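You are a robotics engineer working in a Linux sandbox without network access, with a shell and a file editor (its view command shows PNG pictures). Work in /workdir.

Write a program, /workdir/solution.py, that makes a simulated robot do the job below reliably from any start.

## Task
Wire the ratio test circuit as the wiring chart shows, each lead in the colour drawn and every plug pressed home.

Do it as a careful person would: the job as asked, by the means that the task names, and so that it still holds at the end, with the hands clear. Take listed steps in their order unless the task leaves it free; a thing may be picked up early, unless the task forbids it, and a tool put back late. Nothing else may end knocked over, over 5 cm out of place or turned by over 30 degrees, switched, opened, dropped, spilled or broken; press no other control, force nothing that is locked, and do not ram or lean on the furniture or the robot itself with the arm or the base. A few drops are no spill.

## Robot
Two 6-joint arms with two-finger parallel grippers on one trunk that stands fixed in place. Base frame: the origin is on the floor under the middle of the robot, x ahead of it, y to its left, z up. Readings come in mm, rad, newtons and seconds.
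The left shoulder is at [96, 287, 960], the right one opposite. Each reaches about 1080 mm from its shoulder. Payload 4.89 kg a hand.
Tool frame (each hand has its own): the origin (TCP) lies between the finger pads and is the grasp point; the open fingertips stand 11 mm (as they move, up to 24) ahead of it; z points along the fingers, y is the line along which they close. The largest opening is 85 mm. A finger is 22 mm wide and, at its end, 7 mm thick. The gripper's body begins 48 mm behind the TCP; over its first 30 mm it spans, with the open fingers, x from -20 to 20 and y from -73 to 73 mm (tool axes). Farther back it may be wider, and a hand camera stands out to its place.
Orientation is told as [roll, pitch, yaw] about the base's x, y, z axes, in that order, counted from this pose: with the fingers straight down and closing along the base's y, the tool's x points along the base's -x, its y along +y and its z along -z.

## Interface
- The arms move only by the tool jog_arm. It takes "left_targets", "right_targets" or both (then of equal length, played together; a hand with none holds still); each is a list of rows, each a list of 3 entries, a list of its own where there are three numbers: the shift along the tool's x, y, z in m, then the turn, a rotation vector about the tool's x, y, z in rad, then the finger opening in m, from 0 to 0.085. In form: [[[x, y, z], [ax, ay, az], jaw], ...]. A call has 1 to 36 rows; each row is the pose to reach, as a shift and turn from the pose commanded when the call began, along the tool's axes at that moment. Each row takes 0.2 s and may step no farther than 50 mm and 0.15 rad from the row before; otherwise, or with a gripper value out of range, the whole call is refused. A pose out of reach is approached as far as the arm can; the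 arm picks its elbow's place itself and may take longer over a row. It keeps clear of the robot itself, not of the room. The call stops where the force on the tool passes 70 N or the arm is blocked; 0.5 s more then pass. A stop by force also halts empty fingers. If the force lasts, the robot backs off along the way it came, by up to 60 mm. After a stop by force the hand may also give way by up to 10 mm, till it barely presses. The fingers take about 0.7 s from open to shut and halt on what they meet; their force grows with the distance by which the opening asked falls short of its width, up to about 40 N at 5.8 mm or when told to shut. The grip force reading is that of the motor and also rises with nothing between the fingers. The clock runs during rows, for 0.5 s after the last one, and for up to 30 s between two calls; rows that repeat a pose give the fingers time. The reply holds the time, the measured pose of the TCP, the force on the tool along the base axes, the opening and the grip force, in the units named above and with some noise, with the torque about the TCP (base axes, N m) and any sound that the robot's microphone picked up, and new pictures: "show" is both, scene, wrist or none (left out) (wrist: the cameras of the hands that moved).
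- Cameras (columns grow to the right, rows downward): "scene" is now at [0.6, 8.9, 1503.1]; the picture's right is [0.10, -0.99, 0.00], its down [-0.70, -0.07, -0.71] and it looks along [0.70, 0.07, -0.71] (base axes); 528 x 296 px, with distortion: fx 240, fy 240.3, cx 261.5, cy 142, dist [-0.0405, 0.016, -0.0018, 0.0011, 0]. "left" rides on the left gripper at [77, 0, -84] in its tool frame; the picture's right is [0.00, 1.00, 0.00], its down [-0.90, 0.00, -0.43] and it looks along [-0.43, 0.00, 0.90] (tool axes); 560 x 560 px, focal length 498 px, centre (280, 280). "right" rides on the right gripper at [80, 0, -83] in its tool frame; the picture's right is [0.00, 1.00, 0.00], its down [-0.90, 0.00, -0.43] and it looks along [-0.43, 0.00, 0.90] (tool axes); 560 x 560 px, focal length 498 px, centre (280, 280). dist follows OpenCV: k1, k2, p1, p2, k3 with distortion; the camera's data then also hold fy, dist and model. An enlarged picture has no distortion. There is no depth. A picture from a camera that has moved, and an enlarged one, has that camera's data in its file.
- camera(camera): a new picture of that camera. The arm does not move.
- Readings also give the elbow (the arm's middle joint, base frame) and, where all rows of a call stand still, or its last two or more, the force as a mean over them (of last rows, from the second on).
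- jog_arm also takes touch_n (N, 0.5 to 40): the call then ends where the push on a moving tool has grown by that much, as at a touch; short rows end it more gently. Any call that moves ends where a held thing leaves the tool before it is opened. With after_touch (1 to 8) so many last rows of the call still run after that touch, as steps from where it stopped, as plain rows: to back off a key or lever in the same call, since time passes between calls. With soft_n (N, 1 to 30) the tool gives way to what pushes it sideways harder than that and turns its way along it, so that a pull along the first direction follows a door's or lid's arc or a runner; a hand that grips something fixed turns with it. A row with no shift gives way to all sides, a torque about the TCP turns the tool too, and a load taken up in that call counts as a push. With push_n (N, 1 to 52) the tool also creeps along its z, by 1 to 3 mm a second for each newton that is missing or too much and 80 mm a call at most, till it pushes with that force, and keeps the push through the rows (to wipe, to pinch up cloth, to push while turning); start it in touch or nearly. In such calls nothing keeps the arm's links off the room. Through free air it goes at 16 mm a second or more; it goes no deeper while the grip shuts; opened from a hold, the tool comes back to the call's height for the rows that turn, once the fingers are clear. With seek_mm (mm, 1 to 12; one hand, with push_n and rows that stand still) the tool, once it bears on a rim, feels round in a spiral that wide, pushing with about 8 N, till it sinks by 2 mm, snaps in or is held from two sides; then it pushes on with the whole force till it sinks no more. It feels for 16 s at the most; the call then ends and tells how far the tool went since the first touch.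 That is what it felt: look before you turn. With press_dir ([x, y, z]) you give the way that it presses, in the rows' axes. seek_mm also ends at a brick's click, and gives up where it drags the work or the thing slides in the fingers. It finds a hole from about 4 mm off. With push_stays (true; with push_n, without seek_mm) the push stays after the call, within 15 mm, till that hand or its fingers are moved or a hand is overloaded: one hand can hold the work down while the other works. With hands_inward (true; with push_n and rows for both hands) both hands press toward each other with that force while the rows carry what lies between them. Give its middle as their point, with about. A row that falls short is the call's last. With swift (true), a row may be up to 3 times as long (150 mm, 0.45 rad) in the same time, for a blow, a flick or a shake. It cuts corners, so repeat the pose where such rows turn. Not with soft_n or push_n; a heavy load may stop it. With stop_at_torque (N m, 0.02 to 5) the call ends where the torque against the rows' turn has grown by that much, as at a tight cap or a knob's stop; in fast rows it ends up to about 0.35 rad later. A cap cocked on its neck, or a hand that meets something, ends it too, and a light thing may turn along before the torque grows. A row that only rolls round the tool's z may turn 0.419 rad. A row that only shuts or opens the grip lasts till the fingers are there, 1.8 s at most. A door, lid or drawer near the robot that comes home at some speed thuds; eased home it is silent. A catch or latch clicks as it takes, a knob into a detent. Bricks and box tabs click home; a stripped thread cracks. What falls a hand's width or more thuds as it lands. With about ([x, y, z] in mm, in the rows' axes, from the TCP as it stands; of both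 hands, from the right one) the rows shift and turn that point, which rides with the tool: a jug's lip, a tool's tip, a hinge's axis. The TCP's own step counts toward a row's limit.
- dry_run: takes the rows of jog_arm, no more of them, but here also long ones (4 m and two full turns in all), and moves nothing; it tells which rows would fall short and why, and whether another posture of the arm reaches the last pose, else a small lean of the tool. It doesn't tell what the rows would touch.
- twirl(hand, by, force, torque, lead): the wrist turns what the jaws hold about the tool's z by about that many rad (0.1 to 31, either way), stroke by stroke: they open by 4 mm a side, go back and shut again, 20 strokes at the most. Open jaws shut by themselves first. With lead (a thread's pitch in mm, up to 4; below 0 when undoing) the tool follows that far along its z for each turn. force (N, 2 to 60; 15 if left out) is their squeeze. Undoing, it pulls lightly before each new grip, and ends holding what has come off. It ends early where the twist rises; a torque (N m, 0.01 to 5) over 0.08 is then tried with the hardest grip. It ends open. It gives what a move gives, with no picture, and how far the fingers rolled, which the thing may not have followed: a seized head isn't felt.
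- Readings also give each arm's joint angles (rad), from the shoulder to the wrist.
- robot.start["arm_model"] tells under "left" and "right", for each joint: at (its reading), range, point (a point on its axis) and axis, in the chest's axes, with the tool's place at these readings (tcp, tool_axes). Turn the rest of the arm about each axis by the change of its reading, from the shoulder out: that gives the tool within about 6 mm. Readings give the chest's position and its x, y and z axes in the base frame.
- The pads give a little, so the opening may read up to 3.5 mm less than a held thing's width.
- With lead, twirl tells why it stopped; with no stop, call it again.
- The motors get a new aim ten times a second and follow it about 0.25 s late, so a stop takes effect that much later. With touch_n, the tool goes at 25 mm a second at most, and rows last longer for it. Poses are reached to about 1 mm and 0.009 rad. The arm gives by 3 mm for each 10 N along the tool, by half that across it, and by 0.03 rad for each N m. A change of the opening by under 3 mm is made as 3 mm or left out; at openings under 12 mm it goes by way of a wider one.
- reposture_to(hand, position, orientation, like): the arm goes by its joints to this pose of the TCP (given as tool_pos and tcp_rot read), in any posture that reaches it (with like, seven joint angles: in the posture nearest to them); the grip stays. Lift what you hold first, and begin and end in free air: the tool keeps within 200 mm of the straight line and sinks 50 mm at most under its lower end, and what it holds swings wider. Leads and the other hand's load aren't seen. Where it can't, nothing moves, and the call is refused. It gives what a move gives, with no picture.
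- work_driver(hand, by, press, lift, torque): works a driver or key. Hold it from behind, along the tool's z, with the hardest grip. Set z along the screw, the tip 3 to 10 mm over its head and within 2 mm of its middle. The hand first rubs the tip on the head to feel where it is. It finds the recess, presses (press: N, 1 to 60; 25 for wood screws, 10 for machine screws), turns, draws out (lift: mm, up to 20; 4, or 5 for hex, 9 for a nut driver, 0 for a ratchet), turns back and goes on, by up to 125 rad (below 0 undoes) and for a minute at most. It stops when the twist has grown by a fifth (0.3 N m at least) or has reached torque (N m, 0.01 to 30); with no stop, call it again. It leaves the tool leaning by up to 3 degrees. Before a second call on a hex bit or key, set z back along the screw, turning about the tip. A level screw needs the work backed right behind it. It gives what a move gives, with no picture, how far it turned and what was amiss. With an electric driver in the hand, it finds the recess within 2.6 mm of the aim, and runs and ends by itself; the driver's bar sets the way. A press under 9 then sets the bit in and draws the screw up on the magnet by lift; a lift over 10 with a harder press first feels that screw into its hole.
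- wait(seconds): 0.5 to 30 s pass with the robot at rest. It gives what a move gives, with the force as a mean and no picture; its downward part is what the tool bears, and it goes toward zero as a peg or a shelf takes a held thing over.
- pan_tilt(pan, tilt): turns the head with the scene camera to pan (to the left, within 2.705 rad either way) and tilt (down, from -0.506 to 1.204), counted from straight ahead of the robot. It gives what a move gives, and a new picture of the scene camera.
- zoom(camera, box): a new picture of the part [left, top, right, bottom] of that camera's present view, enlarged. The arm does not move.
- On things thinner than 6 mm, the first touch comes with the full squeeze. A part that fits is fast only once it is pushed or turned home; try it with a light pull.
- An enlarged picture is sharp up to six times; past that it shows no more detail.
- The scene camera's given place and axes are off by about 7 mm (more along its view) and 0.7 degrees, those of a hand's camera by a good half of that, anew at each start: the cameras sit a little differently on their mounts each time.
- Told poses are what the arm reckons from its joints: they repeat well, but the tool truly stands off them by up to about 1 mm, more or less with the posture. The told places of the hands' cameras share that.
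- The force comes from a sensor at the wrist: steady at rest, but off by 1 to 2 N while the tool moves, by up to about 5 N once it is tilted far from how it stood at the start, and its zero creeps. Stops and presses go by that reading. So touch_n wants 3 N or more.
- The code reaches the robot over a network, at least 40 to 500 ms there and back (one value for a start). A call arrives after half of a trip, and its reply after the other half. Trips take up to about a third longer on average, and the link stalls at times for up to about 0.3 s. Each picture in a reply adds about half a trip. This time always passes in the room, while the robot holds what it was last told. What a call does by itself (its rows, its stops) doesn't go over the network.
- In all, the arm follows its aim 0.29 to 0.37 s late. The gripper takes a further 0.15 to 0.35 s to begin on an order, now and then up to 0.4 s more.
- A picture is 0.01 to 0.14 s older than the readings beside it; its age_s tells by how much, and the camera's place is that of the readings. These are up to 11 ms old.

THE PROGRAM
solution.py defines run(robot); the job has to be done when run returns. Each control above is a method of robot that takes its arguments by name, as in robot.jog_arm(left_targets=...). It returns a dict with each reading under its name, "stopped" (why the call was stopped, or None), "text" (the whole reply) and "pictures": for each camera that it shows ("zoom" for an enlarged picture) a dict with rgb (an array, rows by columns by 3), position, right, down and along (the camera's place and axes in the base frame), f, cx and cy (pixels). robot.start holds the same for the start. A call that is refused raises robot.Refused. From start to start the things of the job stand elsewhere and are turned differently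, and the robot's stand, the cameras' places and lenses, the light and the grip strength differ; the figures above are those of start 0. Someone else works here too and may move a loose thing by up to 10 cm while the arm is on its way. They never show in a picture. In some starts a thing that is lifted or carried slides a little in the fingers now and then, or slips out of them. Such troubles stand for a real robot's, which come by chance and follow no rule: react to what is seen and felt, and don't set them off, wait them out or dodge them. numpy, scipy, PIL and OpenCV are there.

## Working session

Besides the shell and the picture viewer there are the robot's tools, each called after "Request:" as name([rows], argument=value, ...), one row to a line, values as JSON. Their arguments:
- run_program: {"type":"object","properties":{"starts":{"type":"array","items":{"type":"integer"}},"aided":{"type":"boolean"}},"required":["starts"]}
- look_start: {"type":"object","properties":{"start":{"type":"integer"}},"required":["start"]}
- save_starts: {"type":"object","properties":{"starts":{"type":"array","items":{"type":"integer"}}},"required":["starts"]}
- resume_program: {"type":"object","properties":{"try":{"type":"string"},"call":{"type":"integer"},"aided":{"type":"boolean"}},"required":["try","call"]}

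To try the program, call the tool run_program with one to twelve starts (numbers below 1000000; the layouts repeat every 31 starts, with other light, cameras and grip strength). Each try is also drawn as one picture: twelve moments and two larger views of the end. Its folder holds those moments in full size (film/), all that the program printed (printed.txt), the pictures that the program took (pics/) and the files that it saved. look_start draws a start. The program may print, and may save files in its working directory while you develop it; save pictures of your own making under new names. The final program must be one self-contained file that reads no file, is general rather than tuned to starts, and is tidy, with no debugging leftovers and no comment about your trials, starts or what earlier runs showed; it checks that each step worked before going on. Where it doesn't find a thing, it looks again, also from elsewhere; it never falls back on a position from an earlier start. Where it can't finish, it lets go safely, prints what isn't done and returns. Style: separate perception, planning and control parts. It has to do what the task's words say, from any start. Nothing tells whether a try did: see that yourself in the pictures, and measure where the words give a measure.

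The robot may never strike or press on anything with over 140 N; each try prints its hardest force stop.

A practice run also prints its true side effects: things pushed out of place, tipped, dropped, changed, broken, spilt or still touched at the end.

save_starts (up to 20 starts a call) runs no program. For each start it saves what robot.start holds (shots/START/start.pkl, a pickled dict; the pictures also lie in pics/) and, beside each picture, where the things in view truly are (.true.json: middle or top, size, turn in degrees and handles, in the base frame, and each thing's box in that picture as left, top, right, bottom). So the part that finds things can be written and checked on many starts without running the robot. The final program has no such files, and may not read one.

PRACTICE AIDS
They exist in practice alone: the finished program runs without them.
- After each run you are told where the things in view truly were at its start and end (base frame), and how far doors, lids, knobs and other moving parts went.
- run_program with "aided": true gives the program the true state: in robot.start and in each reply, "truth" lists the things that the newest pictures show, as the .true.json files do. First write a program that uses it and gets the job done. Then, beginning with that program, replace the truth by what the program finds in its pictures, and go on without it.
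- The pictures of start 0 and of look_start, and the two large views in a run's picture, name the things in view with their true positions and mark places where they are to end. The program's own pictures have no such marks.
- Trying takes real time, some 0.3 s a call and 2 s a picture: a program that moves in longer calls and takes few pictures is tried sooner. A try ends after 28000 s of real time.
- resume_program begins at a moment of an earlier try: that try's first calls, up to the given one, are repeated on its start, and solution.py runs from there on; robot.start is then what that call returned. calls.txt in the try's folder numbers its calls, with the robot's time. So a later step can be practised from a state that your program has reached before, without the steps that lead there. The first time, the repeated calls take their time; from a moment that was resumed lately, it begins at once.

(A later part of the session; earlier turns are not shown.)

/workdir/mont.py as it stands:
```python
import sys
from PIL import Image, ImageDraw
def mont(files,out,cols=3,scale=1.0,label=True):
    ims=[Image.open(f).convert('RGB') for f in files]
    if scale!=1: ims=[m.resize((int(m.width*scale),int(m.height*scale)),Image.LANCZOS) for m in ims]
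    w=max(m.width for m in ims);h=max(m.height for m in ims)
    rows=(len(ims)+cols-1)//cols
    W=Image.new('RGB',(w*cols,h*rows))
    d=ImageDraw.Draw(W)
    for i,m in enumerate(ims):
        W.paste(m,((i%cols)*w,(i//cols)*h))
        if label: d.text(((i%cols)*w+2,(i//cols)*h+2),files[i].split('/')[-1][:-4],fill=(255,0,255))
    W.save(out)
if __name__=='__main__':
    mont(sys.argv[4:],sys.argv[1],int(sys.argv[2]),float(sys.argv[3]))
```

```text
right [788.45 -89.8  889.53] [ 0.05 -0.6  -0.03] [  0.24 569.96   0.09] [0.237, 0.688, 0.0, 1.6, 2.896, 1.506, -0.093] None
left [819.15 171.94 975.57] [-0.15  0.46 -0.87] [ -0.15 711.92   0.15] [0.15, 0.726, 0.0, 1.026, 1.836, 1.581, 0.15] None
right [ 817.75 -179.08  977.47] [-0.15 -0.92 -0.27] [  0.14 707.89  -0.14] [0.141, 0.71, 0.0, 1.047, 1.848, 1.585, 0.141] None
left [788.95 164.94 888.29] [ 0.25  0.36 -0.19] [ -0.12 541.64  -0.19] [0.12, 0.639, 0.0, 1.695, 2.93, 1.442, -0.185] None
right [ 787.45 -199.03  890.19] [-0.15 -0.07  0.11] [  0.22 560.56  -0.48] [0.216, 0.658, 0.0, 1.632, 2.822, 1.885, 0.48] None
left [801.14  11.12 928.09] [ 0.16 -0.52 -0.89] [ -0.42 713.42   0.83] [0.421, 0.841, 0.0, 1.019, 2.094, 1.836, 0.826] None
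right [ 799.35 -391.67  929.99] [ 0.15 -0.73 -0.29] [ -0.21 580.04   0.62] [-0.215, 0.532, 0.0, 1.564, 2.379, 1.358, -0.621] None
left [825.24  25.28 908.74] [ 0.76  0.72 -0.44] [ -0.34 713.53   0.24] [0.339, 0.862, 0.0, 1.018, 2.133, 1.639, 0.243] None
right [ 823.4  -383.98  910.64] [ 0.1  -0.02 -0.14] [ -0.13 613.7    0.04] [-0.133, 0.623, 0.0, 1.443, 2.33, 1.56, -0.04] None
left [-0.84  0.15  1.64] [-0.17 -0.13  0.11] 0.16407389650811185 [3 3 3 4 6 5 4 4 3 1 0 0 0 0 0 0]
    [864.83 259.43 779.89] -0.01
    [864.84   9.45 780.1 ] 0.03
    [ 858.26 -243.59  780.16] 0.01
    [ 858.34 -413.29  780.19] 0.06
right [2.61 1.77 6.38] [-0.06  0.08  0.02] 0.16762761800234469 [0 0 0 0 0 2 3 3 2 3 4 3 4 3 3 2]
    [862.31 261.69 780.88] 0.16
    [865.12   9.93 780.89] -0.01
    [ 865.25 -240.19  780.73] 0.08
    [ 865.46 -410.14  780.67] -0.02
None

start 3: the program ran to its end; ended at 28 s after 28 calls; force stops 0; side effects: none; picture: runs/007_start3/film.png
truly, at the start (base frame, mm): red patch lead middle [830.0, 347.0, 743.0]; red test plug middle [824.0, 224.0, 746.0], turned 162.0 degrees; red test plug middle [782.0, 237.0, 746.0], turned 162.0 degrees; black patch lead middle [551.0, 206.0, 707.0]; black test plug middle [645.0, 78.0, 747.0], turned -146.0 degrees; black test plug middle [607.0, 57.0, 747.0], turned -155.0 degrees; red patch lead middle [673.0, -280.0, 744.0]; red test plug middle [687.0, -158.0, 747.0], turned -14.0 degrees; red test plug middle [728.0, -173.0, 746.0], turned -15.0 degrees; blue patch lead middle [775.0, 109.0, 743.0]; blue test plug middle [828.0, 0.0, 746.0], turned -164.0 degrees; blue test plug middle [785.0, -12.0, 746.0], turned -165.0 degrees; blue patch lead middle [660.0, 320.0, 743.0]; blue test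 plug middle [687.0, 202.0, 746.0], turned -178.0 degrees; blue test plug middle [643.0, 201.0, 746.0], turned -178.0 degrees; yellow patch lead middle [788.0, -269.0, 743.0]
truly, at the end (base frame, mm): red patch lead middle [830.0, 347.0, 743.0]; red test plug middle [824.0, 224.0, 746.0], turned 162.0 degrees; red test plug middle [782.0, 237.0, 746.0], turned 162.0 degrees; black patch lead middle [551.0, 206.0, 707.0]; black test plug middle [645.0, 78.0, 747.0], turned -146.0 degrees; black test plug middle [607.0, 57.0, 747.0], turned -155.0 degrees; red patch lead middle [673.0, -280.0, 744.0]; red test plug middle [687.0, -158.0, 747.0], turned -14.0 degrees; red test plug middle [728.0, -173.0, 746.0], turned -15.0 degrees; blue patch lead middle [775.0, 109.0, 743.0]; blue test plug middle [828.0, 0.0, 746.0], turned -164.0 degrees; blue test plug middle [785.0, -12.0, 746.0], turned -165.0 degrees; blue patch lead middle [660.0, 320.0, 743.0]; blue test plug middle [687.0, 202.0, 746.0], turned -178.0 degrees; blue test plug middle [643.0, 201.0, 746.0], turned -178.0 degrees; yellow patch lead middle [788.0, -269.0, 743.0]
[Instrument(centre=array([872.12, 363.58, 771.62]), yaw=0.0011224167829102516, count=4), Instrument(centre=array([871.51, 112.58, 773.31]), yaw=-0.015477844498109183, count=6), Instrument(centre=array([ 867.04, -141.91,  781.76]), yaw=0.007749988671205799, count=4), Instrument(centre=array([ 868.4 , -312.39,  781.76]), yaw=0.008117095103483019, count=2)]
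left [794.61 410.26 919.46] [ 0.09  0.94 -0.26] [  0.26 554.33  -0.65] [-0.262, 0.524, 0.0, 1.651, 2.517, 1.3, -0.651] None
right [792.6    7.19 921.96] [ 0.1  -0.69 -0.36] [  0.46 703.78  -0.85] [0.463, 0.841, 0.0, 1.066, 2.187, 1.904, 0.853] None
left [799.46 315.12 879.56] [0.24 0.18 0.54] [ -0.03 533.08   0.31] [0.03, 0.639, 0.0, 1.721, 2.939, 1.782, 0.314] None
right [797.5  -82.68 882.6 ] [ 0.8   0.68 -1.2 ] [  0.25 582.07   0.08] [0.248, 0.724, 0.0, 1.557, 2.887, 1.517, -0.084] None
left [828.95 238.64 967.45] [ 0.15 -0.04 -0.55] [ -0.06 699.42   0.07] [0.063, 0.702, 0.0, 1.087, 1.881, 1.574, 0.065] None
right [ 827.17 -142.65  972.18] [ 0.03 -0.35  0.02] [  0.19 725.75  -0.18] [0.187, 0.771, 0.0, 0.955, 1.817, 1.587, 0.183] None
left [798.73 223.81 880.15] [-0.33 -0.31 -0.55] [ -0.03 532.26  -0.27] [0.024, 0.637, 0.0, 1.724, 2.946, 1.389, -0.269] None
right [ 797.01 -150.88  885.56] [-0.61 -0.92 -0.06] [  0.28 588.1   -0.54] [0.283, 0.714, 0.0, 1.536, 2.761, 1.915, 0.539] None
left [810.85  46.53 919.88] [-0.55 -0.23 -0.38] [ -0.37 701.1    0.78] [0.374, 0.82, 0.0, 1.08, 2.142, 1.82, 0.777] None
right [ 809.34 -308.35  927.32] [-0.54 -0.05  0.68] [ -0.09 592.69   0.5 ] [-0.086, 0.567, 0.0, 1.518, 2.393, 1.398, -0.497] None
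left [834.93  56.77 900.53] [-0.13  0.33 -0.03] [ -0.3  704.69   0.2 ] [0.297, 0.852, 0.0, 1.061, 2.169, 1.628, 0.201] None
right [ 833.46 -294.8   908.3 ] [ 0.14 -0.9   0.7 ] [ -0.   633.08  -0.08] [-0.005, 0.67, 0.0, 1.37, 2.302, 1.595, 0.082] None
left [ -5.03   0.96 -10.58] [-0.13  0.27 -0.06] 0.15102158546531427 [3 2 3 3 4 3 5 4 4 2 1 0 0 0 0 0]
    [865.05 361.42 780.2 ] 0.11
    [865.92 111.39 780.05] 0.21
    [ 866.9  -138.44  780.05] 0.48
    [ 868.4  -312.39  780.07] 0.47
right [-3.44 -3.74  0.27] [-0.24  0.44  0.19] 0.10375942907046966 [0 0 0 0 0 0 0 0 3 3 3 4 4 5 4 3]
    [872.12 363.58 781.15] 0.06
    [865.74 109.05 781.24] 0.07
    [ 865.67 -141.15  781.26] 0.02
    [ 865.59 -311.25  781.41] 0.07
None

start 4: the program ran to its end; ended at 26 s after 28 calls; force stops 0; side effects: none; picture: runs/007_start4/film.png
truly, at the start (base frame, mm): red patch lead middle [825.0, 419.0, 743.0]; red test plug middle [824.0, 297.0, 746.0], turned 169.0 degrees; red test plug middle [780.0, 306.0, 746.0], turned 169.0 degrees; black patch lead middle [672.0, 329.0, 743.0]; black test plug middle [651.0, 159.0, 746.0], turned 170.0 degrees; black test plug middle [608.0, 171.0, 746.0], turned 165.0 degrees; red patch lead middle [752.0, -186.0, 743.0]; red test plug middle [693.0, -80.0, 746.0], turned 18.0 degrees; red test plug middle [735.0, -66.0, 746.0], turned 19.0 degrees; blue patch lead middle [803.0, 196.0, 743.0]; blue test plug middle [809.0, 75.0, 746.0], turned 172.0 degrees; blue test plug middle [765.0, 81.0, 746.0], turned 172.0 degrees; blue patch lead middle [722.0, 371.0, 745.0]; blue test plug middle [741.0, 253.0, 746.0], turned 177.0 degrees; blue test plug middle [706.0, 251.0, 746.0], turned -178.0 degrees; yellow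 patch lead middle [828.0, -240.0, 743.0]
truly, at the end (base frame, mm): red patch lead middle [825.0, 419.0, 743.0]; red test plug middle [824.0, 297.0, 746.0], turned 169.0 degrees; red test plug middle [780.0, 306.0, 746.0], turned 169.0 degrees; black patch lead middle [672.0, 329.0, 743.0]; black test plug middle [651.0, 159.0, 746.0], turned 170.0 degrees; black test plug middle [608.0, 171.0, 746.0], turned 165.0 degrees; red patch lead middle [752.0, -186.0, 743.0]; red test plug middle [693.0, -80.0, 746.0], turned 18.0 degrees; red test plug middle [735.0, -66.0, 746.0], turned 19.0 degrees; blue patch lead middle [803.0, 196.0, 743.0]; blue test plug middle [809.0, 75.0, 746.0], turned 172.0 degrees; blue test plug middle [765.0, 81.0, 746.0], turned 172.0 degrees; blue patch lead middle [722.0, 371.0, 745.0]; blue test plug middle [741.0, 253.0, 746.0], turned 177.0 degrees; blue test plug middle [706.0, 251.0, 746.0], turned -178.0 degrees; yellow patch lead middle [828.0, -240.0, 743.0]
[Instrument(centre=array([860.89, 409.74, 777.5 ]), yaw=-0.00801535566231526, count=4), Instrument(centre=array([859.05, 159.51, 777.5 ]), yaw=-0.007518443998341784, count=6), Instrument(centre=array([860.17, -94.45, 779.76]), yaw=0.010410660318776799, count=4), Instrument(centre=array([ 860.38, -265.91,  780.51]), yaw=-0.0071647519919206815, count=2)]
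left [783.96 445.23 925.41] [-0.76 -0.33 -1.11] [  0.32 547.14  -0.7 ] [-0.318, 0.496, 0.0, 1.676, 2.499, 1.285, -0.705] None
right [781.34  54.06 925.5 ] [ 0.06 -2.16 -1.2 ] [  0.52 722.94  -0.91] [0.52, 0.885, 0.0, 0.972, 2.119, 1.922, 0.909] None
left [788.83 342.63 885.55] [-1.13  1.87 -1.65] [  0.02 515.29   0.27] [-0.019, 0.602, 0.0, 1.78, 2.971, 1.756, 0.272] None
right [786.51 -35.84 885.71] [ 0.39  0.74 -0.41] [  0.32 594.18   0.02] [0.321, 0.74, 0.0, 1.515, 2.868, 1.56, -0.023] None
left [818.39 242.85 973.58] [0.81 0.25 0.62] [ -0.06 694.8    0.06] [0.058, 0.677, 0.0, 1.11, 1.868, 1.576, 0.061] None
right [817.01 -95.93 973.92] [-0.91  0.53  0.88] [  0.25 734.94  -0.25] [0.25, 0.796, 0.0, 0.902, 1.785, 1.597, 0.248] None
left [788.19 218.71 886.35] [ 0.71 -1.21  0.15] [ -0.03 525.72  -0.26] [0.033, 0.613, 0.0, 1.745, 2.941, 1.389, -0.26] None
right [ 787.19 -104.2   886.76] [ 0.21 -0.5   0.44] [  0.35 603.21  -0.61] [0.353, 0.735, 0.0, 1.484, 2.705, 1.95, 0.607] None
left [800.39  13.47 926.25] [ 0.31 -1.57  0.55] [ -0.42 713.09   0.83] [0.419, 0.84, 0.0, 1.021, 2.091, 1.831, 0.827] None
right [ 800.51 -261.81  926.89] [-0.81 -0.69  0.11] [ -0.02 590.06   0.43] [-0.017, 0.565, 0.0, 1.529, 2.412, 1.421, -0.433] None
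left [824.49  19.05 906.92] [ 0.21 -0.55  0.68] [ -0.35 714.93   0.25] [0.347, 0.867, 0.0, 1.011, 2.135, 1.641, 0.25] None
right [ 824.8  -248.28  907.6 ] [-0.8   0.18 -0.2 ] [  0.06 633.26  -0.15] [0.061, 0.672, 0.0, 1.37, 2.302, 1.611, 0.145] None
left [-1.72  3.45  3.18] [-0.15  0.16 -0.3 ] 0.1291657471227847 [2 2 2 3 3 4 3 3 4 4 1 1 0 0 0 0]
    [864.78 409.73 779.14] -0.02
    [864.93 159.7  779.33] 0.06
    [865.08 -90.32 779.35] 0.05
    [ 860.38 -265.91  779.36] -0.41
right [1.46 2.73 3.6 ] [-0.01  0.51 -0.2 ] 0.14974029261633284 [0 0 0 0 0 0 0 1 1 3 3 4 4 5 4 4]
    [860.89 409.74 780.61] -0.46
    [864.53 161.06 780.64] 0.25
    [865.4  -89.09 780.2 ] 0.02
    [ 865.7  -259.32  779.99] -0.06
None

start 5: the program ran to its end; ended at 34 s after 28 calls; force stops 0; side effects: none; picture: runs/007_start5/film.png
truly, at the start (base frame, mm): red patch lead middle [811.0, 446.0, 743.0]; red test plug middle [826.0, 326.0, 746.0], turned 176.0 degrees; red test plug middle [782.0, 329.0, 746.0], turned 176.0 degrees; black patch lead middle [625.0, 308.0, 743.0]; black test plug middle [647.0, 139.0, 746.0], turned -180.0 degrees; black test plug middle [603.0, 138.0, 746.0], turned -180.0 degrees; red patch lead middle [717.0, -186.0, 743.0]; red test plug middle [694.0, -67.0, 746.0], turned 0.0 degrees; red test plug middle [738.0, -67.0, 746.0], turned 0.0 degrees; blue patch lead middle [779.0, 236.0, 743.0]; blue test plug middle [816.0, 120.0, 746.0], turned -173.0 degrees; blue test plug middle [772.0, 115.0, 746.0], turned -173.0 degrees; blue patch lead middle [733.0, 474.0, 743.0]; blue test plug middle [738.0, 353.0, 746.0], turned 171.0 degrees; blue test plug middle [694.0, 359.0, 746.0], turned 171.0 degrees; yellow patch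 lead middle [834.0, -146.0, 743.0]
truly, at the end (base frame, mm): red patch lead middle [811.0, 446.0, 743.0]; red test plug middle [826.0, 326.0, 746.0], turned 176.0 degrees; red test plug middle [782.0, 329.0, 746.0], turned 176.0 degrees; black patch lead middle [625.0, 308.0, 743.0]; black test plug middle [647.0, 139.0, 746.0], turned -180.0 degrees; black test plug middle [603.0, 138.0, 746.0], turned -180.0 degrees; red patch lead middle [717.0, -186.0, 743.0]; red test plug middle [694.0, -67.0, 746.0], turned 0.0 degrees; red test plug middle [738.0, -67.0, 746.0], turned 0.0 degrees; blue patch lead middle [779.0, 236.0, 743.0]; blue test plug middle [816.0, 120.0, 746.0], turned -173.0 degrees; blue test plug middle [772.0, 115.0, 746.0], turned -173.0 degrees; blue patch lead middle [733.0, 474.0, 743.0]; blue test plug middle [738.0, 353.0, 746.0], turned 171.0 degrees; blue test plug middle [694.0, 359.0, 746.0], turned 171.0 degrees; yellow patch lead middle [834.0, -146.0, 743.0]
[Instrument(centre=array([859.14, 457.91, 781.45]), yaw=-0.0004129127324301596, count=4), Instrument(centre=array([859.17, 207.84, 781.45]), yaw=-0.0006198764267892898, count=6), Instrument(centre=array([859.85, -43.6 , 779.95]), yaw=0.0031098502835245068, count=4), Instrument(centre=array([ 859.66, -214.34,  779.04]), yaw=-0.004737731373759102, count=2)]
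left [782.04 488.93 928.9 ] [ 0.26  0.17 -0.5 ] [  0.39 553.23  -0.77] [-0.386, 0.497, 0.0, 1.656, 2.459, 1.258, -0.775] None
right [782.46  22.31 927.47] [-1.46  0.09 -2.17] [  0.49 705.95  -0.88] [0.487, 0.838, 0.0, 1.058, 2.162, 1.913, 0.878] None
left [787.11 383.34 888.75] [-0.21 -0.74 -0.35] [  0.08 508.88   0.22] [-0.082, 0.585, 0.0, 1.799, 2.983, 1.724, 0.222] None
right [787.47 -60.02 887.37] [0.93 0.22 1.43] [  0.28 581.82   0.05] [0.283, 0.716, 0.0, 1.559, 2.892, 1.532, -0.054] None
left [817.28 274.23 975.84] [ 0.12 -0.33 -0.34] [ -0.02 685.56   0.01] [0.017, 0.651, 0.0, 1.15, 1.888, 1.574, 0.014] None
right [817.46 -96.43 974.61] [ 0.74 -0.87  0.49] [  0.25 736.02  -0.24] [0.246, 0.798, 0.0, 0.899, 1.784, 1.595, 0.241] None
left [787.33 246.35 888.23] [-0.53 -0.25 -0.13] [  0.01 516.13  -0.3 ] [-0.014, 0.593, 0.0, 1.775, 2.948, 1.365, -0.302] None
right [787.43 -95.24 887.05] [ 0.97 -0.66  0.45] [  0.37 607.97  -0.62] [0.365, 0.745, 0.0, 1.464, 2.695, 1.955, 0.616] None
left [800.27  29.92 927.  ] [-0.47  0.28  0.2 ] [ -0.4  701.56   0.8 ] [0.398, 0.81, 0.0, 1.079, 2.129, 1.829, 0.803] None
right [ 800.15 -224.44  926.01] [0.15 0.24 0.49] [  0.04 598.45   0.37] [0.038, 0.585, 0.0, 1.499, 2.41, 1.435, -0.37] None
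left [824.49  33.64 907.48] [-0.79 -0.14 -0.08] [ -0.33 708.51   0.23] [0.33, 0.85, 0.0, 1.044, 2.145, 1.634, 0.234] None
right [ 824.33 -206.19  906.52] [-0.13  0.39 -0.12] [  0.12 643.9   -0.2 ] [0.119, 0.696, 0.0, 1.326, 2.286, 1.623, 0.199] None
left [1.12 5.14 4.71] [ 0.13  0.12 -0.03] 0.198461174437724 [2 3 3 2 3 3 3 3 3 4 2 3 2 0 0 0]
    [865.5  460.63 781.13] -0.1
    [865.64 210.29 780.93] 0.02
    [865.93 -40.02 780.89] 0.2
    [ 859.66 -214.34  780.87] -0.27
right [1.67 4.2  3.41] [ 0.03  0.18 -0.12] 0.14809615617358352 [0 0 0 0 0 0 0 0 0 2 4 4 5 5 6 4]
    [859.14 457.91 779.51] -0.02
    [862.07 209.36 779.49] 2.02
    [865.11 -40.66 779.7 ] -0.08
    [ 864.97 -210.61  779.65] -0.11
None

start 6: the program ran to its end; ended at 32 s after 28 calls; force stops 0; side effects: none; picture: runs/007_start6/film.png
truly, at the start (base frame, mm): red patch lead middle [811.0, 338.0, 743.0]; red test plug middle [823.0, 218.0, 746.0], turned 175.0 degrees; red test plug middle [779.0, 222.0, 746.0], turned 175.0 degrees; black patch lead middle [630.0, 213.0, 743.0]; black test plug middle [663.0, 45.0, 746.0], turned -176.0 degrees; black test plug middle [619.0, 42.0, 746.0], turned -176.0 degrees; red patch lead middle [670.0, -247.0, 743.0]; red test plug middle [643.0, -129.0, 746.0], turned 2.0 degrees; red test plug middle [687.0, -127.0, 746.0], turned 2.0 degrees; blue patch lead middle [779.0, 147.0, 743.0]; blue test plug middle [818.0, 57.0, 746.0], turned -144.0 degrees; blue test plug middle [783.0, 31.0, 746.0], turned -144.0 degrees; blue patch lead middle [693.0, 364.0, 743.0]; blue test plug middle [726.0, 248.0, 746.0], turned -175.0 degrees; blue test plug middle [682.0, 244.0, 746.0], turned -175.0 degrees; yellow patch lead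 middle [744.0, -245.0, 743.0]
truly, at the end (base frame, mm): red patch lead middle [811.0, 338.0, 743.0]; red test plug middle [823.0, 218.0, 746.0], turned 175.0 degrees; red test plug middle [779.0, 222.0, 746.0], turned 175.0 degrees; black patch lead middle [630.0, 213.0, 743.0]; black test plug middle [663.0, 45.0, 746.0], turned -176.0 degrees; black test plug middle [619.0, 42.0, 746.0], turned -176.0 degrees; red patch lead middle [670.0, -247.0, 743.0]; red test plug middle [643.0, -129.0, 746.0], turned 2.0 degrees; red test plug middle [687.0, -127.0, 746.0], turned 2.0 degrees; blue patch lead middle [779.0, 147.0, 743.0]; blue test plug middle [818.0, 57.0, 746.0], turned -144.0 degrees; blue test plug middle [783.0, 31.0, 746.0], turned -144.0 degrees; blue patch lead middle [693.0, 364.0, 743.0]; blue test plug middle [726.0, 248.0, 746.0], turned -175.0 degrees; blue test plug middle [682.0, 244.0, 746.0], turned -175.0 degrees; yellow patch lead middle [744.0, -245.0, 743.0]
[Instrument(centre=array([865.51, 358.54, 772.92]), yaw=-0.01750438790940967, count=4), Instrument(centre=array([861.66, 107.49, 774.46]), yaw=-0.011480713667811893, count=6), Instrument(centre=array([ 861.44, -145.94,  782.14]), yaw=0.0010279746913470778, count=4), Instrument(centre=array([ 861.6 , -315.88,  782.14]), yaw=4.150048082585123e-05, count=2)]
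left [788.64 405.2  920.74] [-0.04  0.3  -0.64] [  0.25 548.26  -0.64] [-0.255, 0.51, 0.0, 1.672, 2.525, 1.304, -0.644] None
right [783.45   2.28 923.01] [-0.05 -0.88 -0.21] [  0.46 693.81  -0.85] [0.463, 0.813, 0.0, 1.114, 2.208, 1.906, 0.853] None
left [793.17 310.05 880.83] [-0.07  1.25 -0.23] [ -0.04 528.05   0.32] [0.038, 0.628, 0.0, 1.738, 2.943, 1.792, 0.321] None
right [788.55 -87.45 883.6 ] [-0.25  0.35 -0.9 ] [  0.24 570.44   0.09] [0.243, 0.702, 0.0, 1.599, 2.908, 1.51, -0.091] None
left [821.67 233.56 968.68] [-0.27  0.84 -1.28] [ -0.07 695.48   0.07] [0.07, 0.689, 0.0, 1.105, 1.88, 1.58, 0.066] None
right [ 818.84 -147.02  972.98] [-0.04  0.12 -0.88] [  0.18 716.9   -0.18] [0.183, 0.745, 0.0, 1.002, 1.838, 1.585, 0.18] None
left [791.05 218.73 881.37] [ 0.85 -0.43 -0.27] [ -0.04 527.01  -0.26] [0.035, 0.627, 0.0, 1.744, 2.957, 1.395, -0.26] None
right [ 788.93 -155.09  886.28] [-0.03 -0.21 -0.18] [  0.28 579.84  -0.54] [0.283, 0.698, 0.0, 1.566, 2.777, 1.92, 0.539] None
left [801.99  41.44 921.05] [-0.19 -0.84  0.15] [ -0.38 696.35   0.79] [0.384, 0.805, 0.0, 1.105, 2.152, 1.822, 0.787] None
right [ 802.01 -312.09  927.81] [-0.21 -0.01 -0.01] [ -0.09 585.39   0.5 ] [-0.093, 0.552, 0.0, 1.546, 2.403, 1.395, -0.501] None
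left [825.87  51.68 901.69] [-0.37 -0.08  0.51] [ -0.31 698.22   0.22] [0.307, 0.833, 0.0, 1.093, 2.187, 1.627, 0.215] None
right [ 826.25 -298.46  908.75] [ 0.05 -0.14 -0.55] [ -0.01 626.18  -0.08] [-0.009, 0.654, 0.0, 1.398, 2.313, 1.597, 0.077] None
left [ 1.72  5.14 -3.  ] [-0.11 -0.07 -0.53] 0.11584206938316835 [3 2 3 3 4 4 5 4 4 2 1 0 0 0 0 0]
    [864.72 359.61 779.48] -0.08
    [864.41 109.56 779.91] -0.02
    [ 863.53 -140.37  779.93] -0.63
    [ 861.6  -315.88  779.96] 0.0
right [ 5.18 -1.16  4.07] [-0.18  0.05  0.03] 0.09729020413552361 [0 0 0 0 0 0 0 1 3 3 3 4 4 5 4 3]
    [865.51 358.54 780.18] -1.0
    [864.74 109.58 780.25] -0.03
    [ 864.92 -140.28  779.94] 0.02
    [ 864.91 -310.26  779.92] 0.05
None

start 7: the program ran to its end; ended at 26 s after 28 calls; force stops 0; side effects: none; picture: runs/007_start7/film.png
truly, at the start (base frame, mm): red patch lead middle [809.0, 380.0, 743.0]; red test plug middle [828.0, 260.0, 746.0], turned 178.0 degrees; red test plug middle [784.0, 261.0, 746.0], turned 178.0 degrees; black patch lead middle [592.0, 210.0, 742.0]; black test plug middle [662.0, 54.0, 746.0], turned -163.0 degrees; black test plug middle [620.0, 41.0, 746.0], turned -163.0 degrees; red patch lead middle [764.0, -310.0, 743.0]; red test plug middle [697.0, -208.0, 746.0], turned 23.0 degrees; red test plug middle [738.0, -191.0, 746.0], turned 23.0 degrees; blue patch lead middle [791.0, 110.0, 743.0]; blue test plug middle [828.0, -6.0, 746.0], turned -173.0 degrees; blue test plug middle [784.0, -11.0, 746.0], turned -173.0 degrees; blue patch lead middle [665.0, 356.0, 743.0]; blue test plug middle [732.0, 254.0, 746.0], turned -157.0 degrees; blue test plug middle [691.0, 237.0, 746.0], turned -157.0 degrees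; yellow patch lead middle [757.0, -203.0, 745.0]
truly, at the end (base frame, mm): red patch lead middle [809.0, 380.0, 743.0]; red test plug middle [828.0, 260.0, 746.0], turned 178.0 degrees; red test plug middle [784.0, 261.0, 746.0], turned 178.0 degrees; black patch lead middle [592.0, 210.0, 742.0]; black test plug middle [662.0, 54.0, 746.0], turned -163.0 degrees; black test plug middle [620.0, 41.0, 746.0], turned -163.0 degrees; red patch lead middle [764.0, -310.0, 743.0]; red test plug middle [697.0, -208.0, 746.0], turned 23.0 degrees; red test plug middle [738.0, -191.0, 746.0], turned 23.0 degrees; blue patch lead middle [791.0, 110.0, 743.0]; blue test plug middle [828.0, -6.0, 746.0], turned -173.0 degrees; blue test plug middle [784.0, -11.0, 746.0], turned -173.0 degrees; blue patch lead middle [665.0, 356.0, 743.0]; blue test plug middle [732.0, 254.0, 746.0], turned -157.0 degrees; blue test plug middle [691.0, 237.0, 746.0], turned -157.0 degrees; yellow patch lead middle [757.0, -203.0, 745.0]
[Instrument(centre=array([871.69, 357.61, 771.23]), yaw=-0.006674292866480913, count=4), Instrument(centre=array([869.12, 107.14, 773.16]), yaw=-0.024475392369844418, count=6), Instrument(centre=array([ 861.4 , -144.94,  782.82]), yaw=-0.005367610706431325, count=4), Instrument(centre=array([ 860.44, -314.53,  782.82]), yaw=-0.00278779410694896, count=2)]
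left [794.25 404.35 919.1 ] [-0.05 -0.05 -0.6 ] [  0.25 553.27  -0.64] [-0.253, 0.524, 0.0, 1.656, 2.525, 1.3, -0.639] None
right [788.73   2.17 921.96] [ 1.47 -1.97 -0.46] [  0.46 698.88  -0.85] [0.459, 0.829, 0.0, 1.091, 2.201, 1.909, 0.852] None
left [798.83 309.25 879.22] [-0.03 -0.05 -0.42] [ -0.04 534.4    0.32] [0.04, 0.641, 0.0, 1.717, 2.93, 1.789, 0.323] None
right [793.24 -87.44 882.7 ] [ 0.16  1.34 -0.7 ] [  0.24 574.14   0.09] [0.239, 0.712, 0.0, 1.585, 2.911, 1.503, -0.091] None
left [827.49 232.91 967.17] [ 0.71  0.09 -0.37] [ -0.07 701.03   0.07] [0.07, 0.705, 0.0, 1.082, 1.874, 1.576, 0.073] None
right [ 821.68 -146.59  972.58] [-0.08  1.19 -0.38] [  0.18 721.67  -0.18] [0.183, 0.757, 0.0, 0.976, 1.817, 1.585, 0.18] None
left [796.93 218.14 879.9 ] [ 0.07  0.06 -0.1 ] [ -0.04 532.24  -0.26] [0.035, 0.637, 0.0, 1.724, 2.946, 1.395, -0.265] None
right [ 791.04 -154.49  886.08] [-0.74  0.59  0.02] [  0.28 581.74  -0.54] [0.281, 0.7, 0.0, 1.559, 2.77, 1.913, 0.543] None
left [808.06  41.03 919.7 ] [-0.46 -0.13 -0.7 ] [ -0.38 700.82   0.79] [0.38, 0.82, 0.0, 1.082, 2.143, 1.822, 0.787] None
right [ 801.9  -310.98  928.2 ] [-0.5  -0.42  0.5 ] [ -0.09 585.04   0.5 ] [-0.091, 0.55, 0.0, 1.546, 2.403, 1.398, -0.499] None
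left [831.98  51.3  900.35] [ 0.32  0.4  -0.25] [ -0.3  704.28   0.21] [0.304, 0.85, 0.0, 1.065, 2.175, 1.627, 0.206] None
right [ 825.78 -297.27  909.24] [-0.18  0.77 -0.44] [ -0.01 625.53  -0.08] [-0.007, 0.651, 0.0, 1.4, 2.314, 1.593, 0.077] None
left [-3.26  0.26 -8.9 ] [-0.23  0.26 -0.17] 0.23500664110479635 [3 2 3 3 4 4 5 4 4 3 1 0 0 0 0 0]
    [865.85 357.21 778.88] -0.16
    [865.79 107.17 778.58] -0.0
    [ 864.05 -142.75  778.68] -1.19
    [ 860.44 -314.53  778.72] -0.16
right [ 4.23 -4.49  4.01] [-0.24 -0.   -0.16] 0.18473803931807095 [0 0 0 0 0 0 0 1 3 3 3 4 4 5 4 3]
    [871.69 357.61 777.72] -0.38
    [863.97 109.61 777.78] -0.01
    [ 863.55 -140.41  778.16] -0.07
    [ 863.54 -310.3   777.93] -0.01
None

start 8: the program ran to its end; ended at 33 s after 28 calls; force stops 0; side effects: none; picture: runs/007_start8/film.png
truly, at the start (base frame, mm): red patch lead middle [766.0, 474.0, 743.0]; red test plug middle [844.0, 382.0, 746.0], turned -150.0 degrees; red test plug middle [806.0, 360.0, 746.0], turned -150.0 degrees; black patch lead middle [681.0, 404.0, 746.0]; black test plug middle [653.0, 238.0, 746.0], turned 162.0 degrees; black test plug middle [611.0, 252.0, 746.0], turned 162.0 degrees; red patch lead middle [733.0, -180.0, 743.0]; red test plug middle [702.0, -63.0, 746.0], turned 4.0 degrees; red test plug middle [746.0, -60.0, 746.0], turned 4.0 degrees; blue patch lead middle [825.0, 213.0, 743.0]; blue test plug middle [813.0, 92.0, 746.0], turned 164.0 degrees; blue test plug middle [771.0, 104.0, 746.0], turned 164.0 degrees; blue patch lead middle [683.0, 481.0, 743.0]; blue test plug middle [747.0, 378.0, 746.0], turned -159.0 degrees; blue test plug middle [706.0, 362.0, 746.0], turned -159.0 degrees;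 yellow patch lead middle [829.0, -124.0, 743.0]
truly, at the end (base frame, mm): red patch lead middle [766.0, 474.0, 743.0]; red test plug middle [844.0, 382.0, 746.0], turned -150.0 degrees; red test plug middle [806.0, 360.0, 746.0], turned -150.0 degrees; black patch lead middle [681.0, 404.0, 746.0]; black test plug middle [653.0, 238.0, 746.0], turned 162.0 degrees; black test plug middle [611.0, 252.0, 746.0], turned 162.0 degrees; red patch lead middle [733.0, -180.0, 743.0]; red test plug middle [702.0, -63.0, 746.0], turned 4.0 degrees; red test plug middle [746.0, -60.0, 746.0], turned 4.0 degrees; blue patch lead middle [825.0, 213.0, 743.0]; blue test plug middle [813.0, 92.0, 746.0], turned 164.0 degrees; blue test plug middle [771.0, 104.0, 746.0], turned 164.0 degrees; blue patch lead middle [683.0, 481.0, 743.0]; blue test plug middle [747.0, 378.0, 746.0], turned -159.0 degrees; blue test plug middle [706.0, 362.0, 746.0], turned -159.0 degrees; yellow patch lead middle [829.0, -124.0, 743.0]
[Instrument(centre=array([866.03, 457.69, 772.05]), yaw=0.010460758553875849, count=4), Instrument(centre=array([868.94, 208.12, 772.05]), yaw=0.011990331031330292, count=6), Instrument(centre=array([867.36, -43.7 , 776.66]), yaw=-0.029215205796793375, count=4), Instrument(centre=array([ 863.98, -214.35,  779.42]), yaw=-0.005411264365856372, count=2)]
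left [788.52 488.71 920.24] [-0.62  0.59 -0.74] [  0.38 556.64  -0.77] [-0.384, 0.52, 0.0, 1.646, 2.473, 1.26, -0.77] None
right [791.29  22.2  924.62] [-0.09 -0.2  -0.02] [  0.48 712.01  -0.87] [0.482, 0.859, 0.0, 1.026, 2.159, 1.913, 0.871] None
left [793.74 383.14 880.58] [ 0.16  0.76 -0.38] [  0.08 514.56   0.22] [-0.086, 0.609, 0.0, 1.782, 2.99, 1.719, 0.216] None
right [795.89 -60.12 884.81] [ 0.51  0.12 -0.21] [  0.28 590.38   0.06] [0.279, 0.735, 0.0, 1.527, 2.871, 1.534, -0.059] None
left [824.39 274.06 969.19] [ 0.11 -0.36 -0.99] [ -0.02 689.98   0.02] [0.017, 0.675, 0.0, 1.131, 1.89, 1.576, 0.017] None
right [824.59 -96.51 972.97] [ 0.31 -0.19 -0.27] [  0.25 742.59  -0.25] [0.244, 0.822, 0.0, 0.86, 1.765, 1.593, 0.248] None
left [794.62 246.19 882.19] [-0.22  0.41 -0.49] [  0.01 523.41  -0.3 ] [-0.012, 0.618, 0.0, 1.752, 2.946, 1.368, -0.298] None
right [794.05 -95.3  885.78] [ 0.15 -0.3   0.02] [  0.36 613.17  -0.61] [0.363, 0.757, 0.0, 1.447, 2.693, 1.955, 0.613] None
left [808.13  29.79 922.79] [-0.23  0.21 -0.89] [ -0.4  708.14   0.8 ] [0.394, 0.834, 0.0, 1.045, 2.117, 1.829, 0.798] None
right [ 805.23 -224.47  925.83] [ 0.07  0.27 -0.53] [  0.04 604.     0.38] [0.038, 0.597, 0.0, 1.48, 2.398, 1.435, -0.377] None
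left [832.45  33.52 903.58] [ 0.45  0.28 -0.48] [ -0.33 713.11   0.23] [0.325, 0.869, 0.0, 1.021, 2.15, 1.63, 0.232] None
right [ 829.16 -206.2   906.53] [-0.36 -0.7  -0.53] [  0.12 648.71  -0.2 ] [0.117, 0.707, 0.0, 1.309, 2.274, 1.621, 0.195] None
left [ 3.49  6.85 -7.89] [ 0.28 -0.12  0.37] 0.11296838586146797 [3 3 3 3 3 3 3 3 3 4 3 3 2 0 0 0]
    [865.11 460.15 780.15] 0.02
    [865.22 210.12 780.13] -0.02
    [865.41 -39.79 779.92] 0.04
    [ 863.98 -214.35  779.91] -0.31
right [ 0.07  0.91 -0.06] [-0.03  0.34 -0.19] 0.12930612456869747 [0 0 0 0 0 0 0 0 0 1 4 4 4 5 5 4]
    [866.03 457.69 780.07] 0.6
    [866.53 209.85 780.15] -0.71
    [864.83 -40.64 780.3 ] -0.03
    [ 864.88 -210.59  780.14] -0.13
None

start 9: the program ran to its end; ended at 35 s after 28 calls; force stops 0; side effects: none; picture: runs/007_start9/film.png
truly, at the start (base frame, mm): red patch lead middle [803.0, 309.0, 744.0]; red test plug middle [838.0, 193.0, 746.0], turned -173.0 degrees; red test plug middle [795.0, 188.0, 746.0], turned -174.0 degrees; black patch lead middle [606.0, 340.0, 743.0]; black test plug middle [641.0, 172.0, 746.0], turned -175.0 degrees; black test plug middle [597.0, 169.0, 746.0], turned -175.0 degrees; red patch lead middle [671.0, -302.0, 743.0]; red test plug middle [702.0, -184.0, 746.0], turned -25.0 degrees; red test plug middle [741.0, -203.0, 746.0], turned -25.0 degrees; blue patch lead middle [800.0, 62.0, 743.0]; blue test plug middle [809.0, -59.0, 746.0], turned 174.0 degrees; blue test plug middle [766.0, -54.0, 746.0], turned 174.0 degrees; blue patch lead middle [786.0, 415.0, 743.0]; blue test plug middle [753.0, 300.0, 747.0], turned 152.0 degrees; blue test plug middle [711.0, 319.0, 746.0], turned 152.0 degrees; yellow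 patch lead middle [816.0, -259.0, 743.0]
truly, at the end (base frame, mm): red patch lead middle [803.0, 309.0, 744.0]; red test plug middle [838.0, 193.0, 746.0], turned -173.0 degrees; red test plug middle [795.0, 188.0, 746.0], turned -174.0 degrees; black patch lead middle [606.0, 340.0, 743.0]; black test plug middle [641.0, 172.0, 746.0], turned -175.0 degrees; black test plug middle [597.0, 169.0, 746.0], turned -175.0 degrees; red patch lead middle [671.0, -302.0, 743.0]; red test plug middle [702.0, -184.0, 746.0], turned -25.0 degrees; red test plug middle [741.0, -203.0, 746.0], turned -25.0 degrees; blue patch lead middle [800.0, 62.0, 743.0]; blue test plug middle [809.0, -59.0, 746.0], turned 174.0 degrees; blue test plug middle [766.0, -54.0, 746.0], turned 174.0 degrees; blue patch lead middle [786.0, 415.0, 743.0]; blue test plug middle [753.0, 300.0, 747.0], turned 152.0 degrees; blue test plug middle [711.0, 319.0, 746.0], turned 152.0 degrees; yellow patch lead middle [816.0, -259.0, 743.0]
[Instrument(centre=array([868.2 , 362.26, 781.13]), yaw=0.01172294236292104, count=4), Instrument(centre=array([869.91, 111.42, 781.19]), yaw=-0.00898674750924422, count=6), Instrument(centre=array([ 863.79, -143.66,  781.48]), yaw=-0.0002561148294626392, count=4), Instrument(centre=array([ 863.77, -313.66,  781.48]), yaw=-0.0015337065146332485, count=2)]
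left [790.48 408.95 928.77] [-0.48 -0.55 -0.07] [  0.26 551.77  -0.65] [-0.262, 0.503, 0.0, 1.66, 2.505, 1.292, -0.653] None
right [791.18   6.01 928.86] [-1.18  0.79 -0.06] [  0.47 703.72  -0.85] [0.466, 0.831, 0.0, 1.066, 2.175, 1.909, 0.853] None
left [795.62 313.82 888.75] [-0.52  0.28 -1.05] [ -0.03 530.37   0.32] [0.031, 0.618, 0.0, 1.731, 2.923, 1.782, 0.316] None
right [795.78 -83.87 888.85] [-0.28  0.77 -1.15] [  0.24 578.75   0.09] [0.244, 0.709, 0.0, 1.569, 2.889, 1.508, -0.089] None
left [826.02 237.38 976.22] [-0.12 -0.58  0.18] [ -0.07 702.77   0.07] [0.066, 0.696, 0.0, 1.072, 1.85, 1.578, 0.068] None
right [ 824.48 -143.87  976.39] [0.32 0.47 0.11] [  0.19 727.03  -0.19] [0.187, 0.768, 0.0, 0.949, 1.799, 1.588, 0.185] None
left [796.15 222.57 888.77] [ 0.55 -0.57 -0.37] [ -0.03 532.22  -0.27] [0.028, 0.62, 0.0, 1.724, 2.929, 1.393, -0.267] None
right [ 793.94 -152.1   888.95] [-0.24  0.3   0.25] [  0.29 586.29  -0.54] [0.284, 0.705, 0.0, 1.543, 2.759, 1.92, 0.543] None
left [809.35  45.33 928.01] [-0.45 -1.03  0.49] [ -0.38 702.11   0.78] [0.377, 0.812, 0.0, 1.073, 2.129, 1.824, 0.782] None
right [ 805.1  -309.61  928.26] [-0.1   1.11 -0.26] [ -0.09 588.43   0.5 ] [-0.089, 0.559, 0.0, 1.534, 2.402, 1.393, -0.497] None
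left [833.62  55.59 908.57] [ 0.38 -0.19  0.43] [ -0.3  706.15   0.2 ] [0.297, 0.843, 0.0, 1.056, 2.157, 1.62, 0.202] None
right [ 829.03 -296.07  908.83] [-0.13 -1.53 -0.13] [ -0.01 628.61  -0.08] [-0.009, 0.658, 0.0, 1.389, 2.309, 1.59, 0.073] None
left [-0.7  -0.04 -3.64] [ 0.43 -0.04  0.4 ] 0.16972384955927836 [3 3 2 3 5 4 4 4 4 3 1 0 0 0 0 0]
    [865.   361.26 779.55] -0.03
    [864.88 111.16 779.62] -0.03
    [ 864.44 -138.76  779.63] -0.23
    [ 863.77 -313.66  779.64] -0.09
right [2.09 1.74 2.87] [0.18 0.16 0.02] 0.1540768304930901 [0 0 0 0 0 0 0 1 3 3 3 4 4 5 4 2]
    [868.2  362.26 779.76] 0.67
    [866.5  110.07 779.75] -0.04
    [ 866.31 -139.82  779.11] -0.02
    [ 865.95 -310.06  779.51] -0.02
None

start 10: the program ran to its end; ended at 32 s after 28 calls; force stops 0; side effects: none; picture: runs/007_start10/film.png
truly, at the start (base frame, mm): red patch lead middle [811.0, 466.0, 743.0]; red test plug middle [821.0, 345.0, 746.0], turned 174.0 degrees; red test plug middle [777.0, 349.0, 746.0], turned 174.0 degrees; black patch lead middle [621.0, 320.0, 743.0]; black test plug middle [654.0, 152.0, 746.0], turned -176.0 degrees; black test plug middle [610.0, 149.0, 746.0], turned -176.0 degrees; red patch lead middle [781.0, -257.0, 743.0]; red test plug middle [755.0, -138.0, 746.0], turned 2.0 degrees; red test plug middle [799.0, -137.0, 746.0], turned 2.0 degrees; blue patch lead middle [831.0, 149.0, 743.0]; blue test plug middle [822.0, 27.0, 746.0], turned 160.0 degrees; blue test plug middle [780.0, 42.0, 746.0], turned 160.0 degrees; blue patch lead middle [716.0, 487.0, 743.0]; blue test plug middle [741.0, 368.0, 746.0], turned -179.0 degrees; blue test plug middle [697.0, 367.0, 746.0], turned -179.0 degrees; yellow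 patch lead middle [816.0, -166.0, 744.0]
truly, at the end (base frame, mm): red patch lead middle [811.0, 466.0, 743.0]; red test plug middle [821.0, 345.0, 746.0], turned 174.0 degrees; red test plug middle [777.0, 349.0, 746.0], turned 174.0 degrees; black patch lead middle [621.0, 320.0, 743.0]; black test plug middle [654.0, 152.0, 746.0], turned -176.0 degrees; black test plug middle [610.0, 149.0, 746.0], turned -176.0 degrees; red patch lead middle [781.0, -257.0, 743.0]; red test plug middle [755.0, -138.0, 746.0], turned 2.0 degrees; red test plug middle [799.0, -137.0, 746.0], turned 2.0 degrees; blue patch lead middle [831.0, 149.0, 743.0]; blue test plug middle [822.0, 27.0, 746.0], turned 160.0 degrees; blue test plug middle [780.0, 42.0, 746.0], turned 160.0 degrees; blue patch lead middle [716.0, 487.0, 743.0]; blue test plug middle [741.0, 368.0, 746.0], turned -179.0 degrees; blue test plug middle [697.0, 367.0, 746.0], turned -179.0 degrees; yellow patch lead middle [816.0, -166.0, 744.0]
[Instrument(centre=array([869.76, 460.39, 773.62]), yaw=-0.004344967300564884, count=4), Instrument(centre=array([868.64, 209.61, 773.62]), yaw=-0.004302477042629427, count=6), Instrument(centre=array([861.11, -42.99, 780.16]), yaw=-0.04067617910519017, count=4), Instrument(centre=array([ 857.76, -215.15,  784.09]), yaw=0.003368849702826582, count=2)]
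left [791.85 491.18 922.04] [-0.15  0.52 -0.34] [  0.38 560.99  -0.77] [-0.384, 0.525, 0.0, 1.632, 2.464, 1.258, -0.77] None
right [785.67  22.7  928.27] [-0.77 -0.1  -1.27] [  0.49 710.1   -0.88] [0.487, 0.846, 0.0, 1.038, 2.152, 1.916, 0.876] None
left [796.22 385.44 882.53] [-0.12  1.26 -0.63] [  0.09 516.99   0.21] [-0.089, 0.609, 0.0, 1.773, 2.979, 1.716, 0.215] None
right [790.22 -59.73 888.55] [-0.32  0.33  0.35] [  0.28 584.5    0.05] [0.283, 0.719, 0.0, 1.55, 2.882, 1.536, -0.056] None
left [824.21 275.86 971.63] [ 0.29  0.44 -0.43] [ -0.01 690.56   0.01] [0.014, 0.67, 0.0, 1.129, 1.885, 1.576, 0.016] None
right [818.81 -96.49 977.  ] [-0.11 -0.41 -0.2 ] [  0.25 738.14  -0.24] [0.244, 0.801, 0.0, 0.89, 1.775, 1.587, 0.239] None
left [793.39 247.79 884.82] [ 0.31 -0.69 -0.42] [  0.01 522.23  -0.3 ] [-0.014, 0.611, 0.0, 1.758, 2.948, 1.367, -0.302] None
right [788.22 -95.43 889.93] [ 0.08 -0.37 -0.43] [  0.37 608.2   -0.62] [0.365, 0.742, 0.0, 1.463, 2.691, 1.957, 0.616] None
left [803.71  30.79 926.01] [-0.11 -0.49  0.09] [ -0.4 704.2   0.8] [0.396, 0.819, 0.0, 1.066, 2.126, 1.827, 0.803] None
right [ 799.25 -225.04  930.33] [-0.25 -0.16 -0.43] [  0.04 597.27   0.38] [0.037, 0.578, 0.0, 1.503, 2.407, 1.433, -0.377] None
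left [827.49  34.42 906.9 ] [ 0.51 -0.32 -0.3 ] [ -0.33 711.42   0.23] [0.328, 0.859, 0.0, 1.031, 2.142, 1.634, 0.234] None
right [ 823.16 -206.85  911.08] [ 0.64  0.45 -0.28] [  0.12 646.17  -0.2 ] [0.119, 0.693, 0.0, 1.319, 2.267, 1.625, 0.199] None
left [ 3.32  1.   -6.78] [-0.2  -0.2  -0.16] 0.1338573433748892 [3 3 3 3 4 3 3 3 3 4 3 2 3 0 0 0]
    [864.95 461.11 780.22] 0.04
    [865.22 211.11 780.21] 0.05
    [865.49 -38.96 780.05] 0.07
    [ 857.76 -215.15  780.09] 0.19
right [ 0.56 -2.19 10.93] [-0.4   0.45  0.03] 0.13977419776583438 [0 0 0 0 0 0 0 0 0 1 3 4 4 5 6 4]
    [869.76 460.39 779.68] -0.25
    [867.31 210.06 779.74] -1.02
    [865.05 -40.27 779.87] -0.02
    [ 865.1  -210.14  779.77] -0.04
None

start 11: the program ran to its end; ended at 28 s after 28 calls; force stops 0; side effects: none; picture: runs/007_start11/film.png
truly, at the start (base frame, mm): red patch lead middle [747.0, 372.0, 744.0]; red test plug middle [834.0, 287.0, 747.0], turned -146.0 degrees; red test plug middle [798.0, 261.0, 747.0], turned -145.0 degrees; black patch lead middle [649.0, 209.0, 743.0]; black test plug middle [667.0, 36.0, 746.0], turned 170.0 degrees; black test plug middle [623.0, 44.0, 746.0], turned 170.0 degrees; red patch lead middle [736.0, -280.0, 743.0]; red test plug middle [691.0, -167.0, 746.0], turned 11.0 degrees; red test plug middle [734.0, -159.0, 746.0], turned 11.0 degrees; blue patch lead middle [810.0, 48.0, 743.0]; blue test plug middle [826.0, -73.0, 746.0], turned 173.0 degrees; blue test plug middle [782.0, -68.0, 746.0], turned 173.0 degrees; blue patch lead middle [766.0, 333.0, 755.0]; blue test plug middle [751.0, 212.0, 746.0], turned 115.0 degrees; blue test plug middle [681.0, 248.0, 746.0], turned -109.0 degrees; yellow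 patch lead middle [835.0, -268.0, 743.0]
truly, at the end (base frame, mm): red patch lead middle [747.0, 372.0, 744.0]; red test plug middle [834.0, 287.0, 747.0], turned -146.0 degrees; red test plug middle [798.0, 261.0, 747.0], turned -145.0 degrees; black patch lead middle [649.0, 209.0, 743.0]; black test plug middle [667.0, 36.0, 746.0], turned 170.0 degrees; black test plug middle [623.0, 44.0, 746.0], turned 170.0 degrees; red patch lead middle [736.0, -280.0, 743.0]; red test plug middle [691.0, -167.0, 746.0], turned 11.0 degrees; red test plug middle [734.0, -159.0, 746.0], turned 11.0 degrees; blue patch lead middle [810.0, 48.0, 743.0]; blue test plug middle [826.0, -73.0, 746.0], turned 173.0 degrees; blue test plug middle [782.0, -68.0, 746.0], turned 173.0 degrees; blue patch lead middle [766.0, 333.0, 755.0]; blue test plug middle [751.0, 212.0, 746.0], turned 115.0 degrees; blue test plug middle [681.0, 248.0, 746.0], turned -109.0 degrees; yellow patch lead middle [835.0, -268.0, 743.0]
[Instrument(centre=array([862.81, 358.85, 774.58]), yaw=0.0015172244726249229, count=4), Instrument(centre=array([864.43, 108.62, 775.58]), yaw=0.017604802942627895, count=6), Instrument(centre=array([ 868.65, -143.41,  780.58]), yaw=-0.006066389610437373, count=4), Instrument(centre=array([ 867.5 , -312.98,  780.58]), yaw=-0.008928143991257409, count=2)]
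left [785.95 405.62 922.34] [ 0.45  0.08 -0.44] [  0.26 546.32  -0.64] [-0.258, 0.503, 0.0, 1.679, 2.525, 1.299, -0.644] None
right [789.13   3.64 923.82] [-0.73 -0.24 -0.62] [  0.46 699.86  -0.85] [0.461, 0.827, 0.0, 1.087, 2.192, 1.904, 0.85] None
left [791.24 310.53 882.39] [ 0.16 -0.13  0.41] [ -0.04 526.51   0.32] [0.038, 0.621, 0.0, 1.742, 2.943, 1.791, 0.323] None
right [794.24 -85.96 884.18] [ 0.36 -0.34  0.02] [  0.24 576.35   0.09] [0.241, 0.71, 0.0, 1.578, 2.897, 1.508, -0.089] None
left [822.12 234.25 970.1 ] [ 0.18  0.25 -0.1 ] [ -0.07 696.56   0.07] [0.068, 0.689, 0.0, 1.101, 1.876, 1.576, 0.068] None
right [ 824.54 -145.09  972.9 ] [-0.44 -0.21 -0.4 ] [  0.18 723.51  -0.19] [0.185, 0.763, 0.0, 0.969, 1.819, 1.587, 0.187] None
left [792.45 219.5  882.74] [-0.25  0.5  -0.04] [ -0.03 527.05  -0.26] [0.031, 0.623, 0.0, 1.742, 2.953, 1.393, -0.26] None
right [ 794.64 -152.98  885.93] [ 0.16  0.88 -0.13] [  0.28 585.87  -0.54] [0.283, 0.71, 0.0, 1.545, 2.77, 1.915, 0.543] None
left [806.24  42.46 922.26] [-0.44 -0.06  0.14] [ -0.38 698.62   0.78] [0.38, 0.81, 0.0, 1.091, 2.147, 1.824, 0.784] None
right [ 807.73 -309.45  926.65] [-0.13 -0.45  0.35] [ -0.09 591.55   0.5 ] [-0.089, 0.565, 0.0, 1.524, 2.393, 1.398, -0.499] None
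left [830.6   52.74 902.87] [-0.2   0.06  0.03] [ -0.3  702.88   0.21] [0.302, 0.843, 0.0, 1.072, 2.171, 1.625, 0.206] None
right [ 831.97 -295.74  907.46] [ 0.63  0.24 -0.46] [ -0.   631.8   -0.08] [-0.005, 0.668, 0.0, 1.375, 2.307, 1.593, 0.079] None
left [-1.32  3.75 -2.53] [-0.13  0.21  0.03] 0.12722968444873084 [3 3 4 3 4 4 4 4 4 3 1 0 0 0 0 0]
    [864.69 359.74 779.75] -0.02
    [864.58 109.9  779.96] -0.01
    [ 865.34 -140.17  779.89] 0.76
    [ 867.5  -312.98  779.9 ] -0.51
right [ 3.74  0.63 -3.97] [ 0.32  0.04 -0.33] 0.1342115054366497 [0 0 0 0 0 0 0 2 3 3 3 4 4 6 4 3]
    [862.81 358.85 779.93] 0.09
    [864.07 111.14 779.98] 0.18
    [ 864.7  -138.74  779.97] 0.17
    [ 865.06 -308.83  780.17] 0.16
None
```

```bash
cd /workdir; ls runs/007_start3/pics/*.png | xargs -n1 basename | tr '\n' ' '; python3 mont.py tmp/a.png 3 1 $(for i in 0 1 2 3 4 5 6 7 8 9 10 11; do ls runs/007_start$i/pics/*zoom.png | head -1; done); python3 mont.py tmp/b.png 3 1 $(for i in 3 7 11; do ls runs/007_start$i/pics/*.png | tail -3; done)
```

```text
000_left.png 000_right.png 000_scene.png 002_left.png 003_right.png 005_scene.png 006_zoom.png 008_left.png 009_right.png 012_left.png 013_right.png 015_left.png 016_right.png 019_left.png 020_right.png 022_left.png 023_right.png 026_left.png 027_right.png 029_left.png 030_right.png 031_zoom.png 
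```

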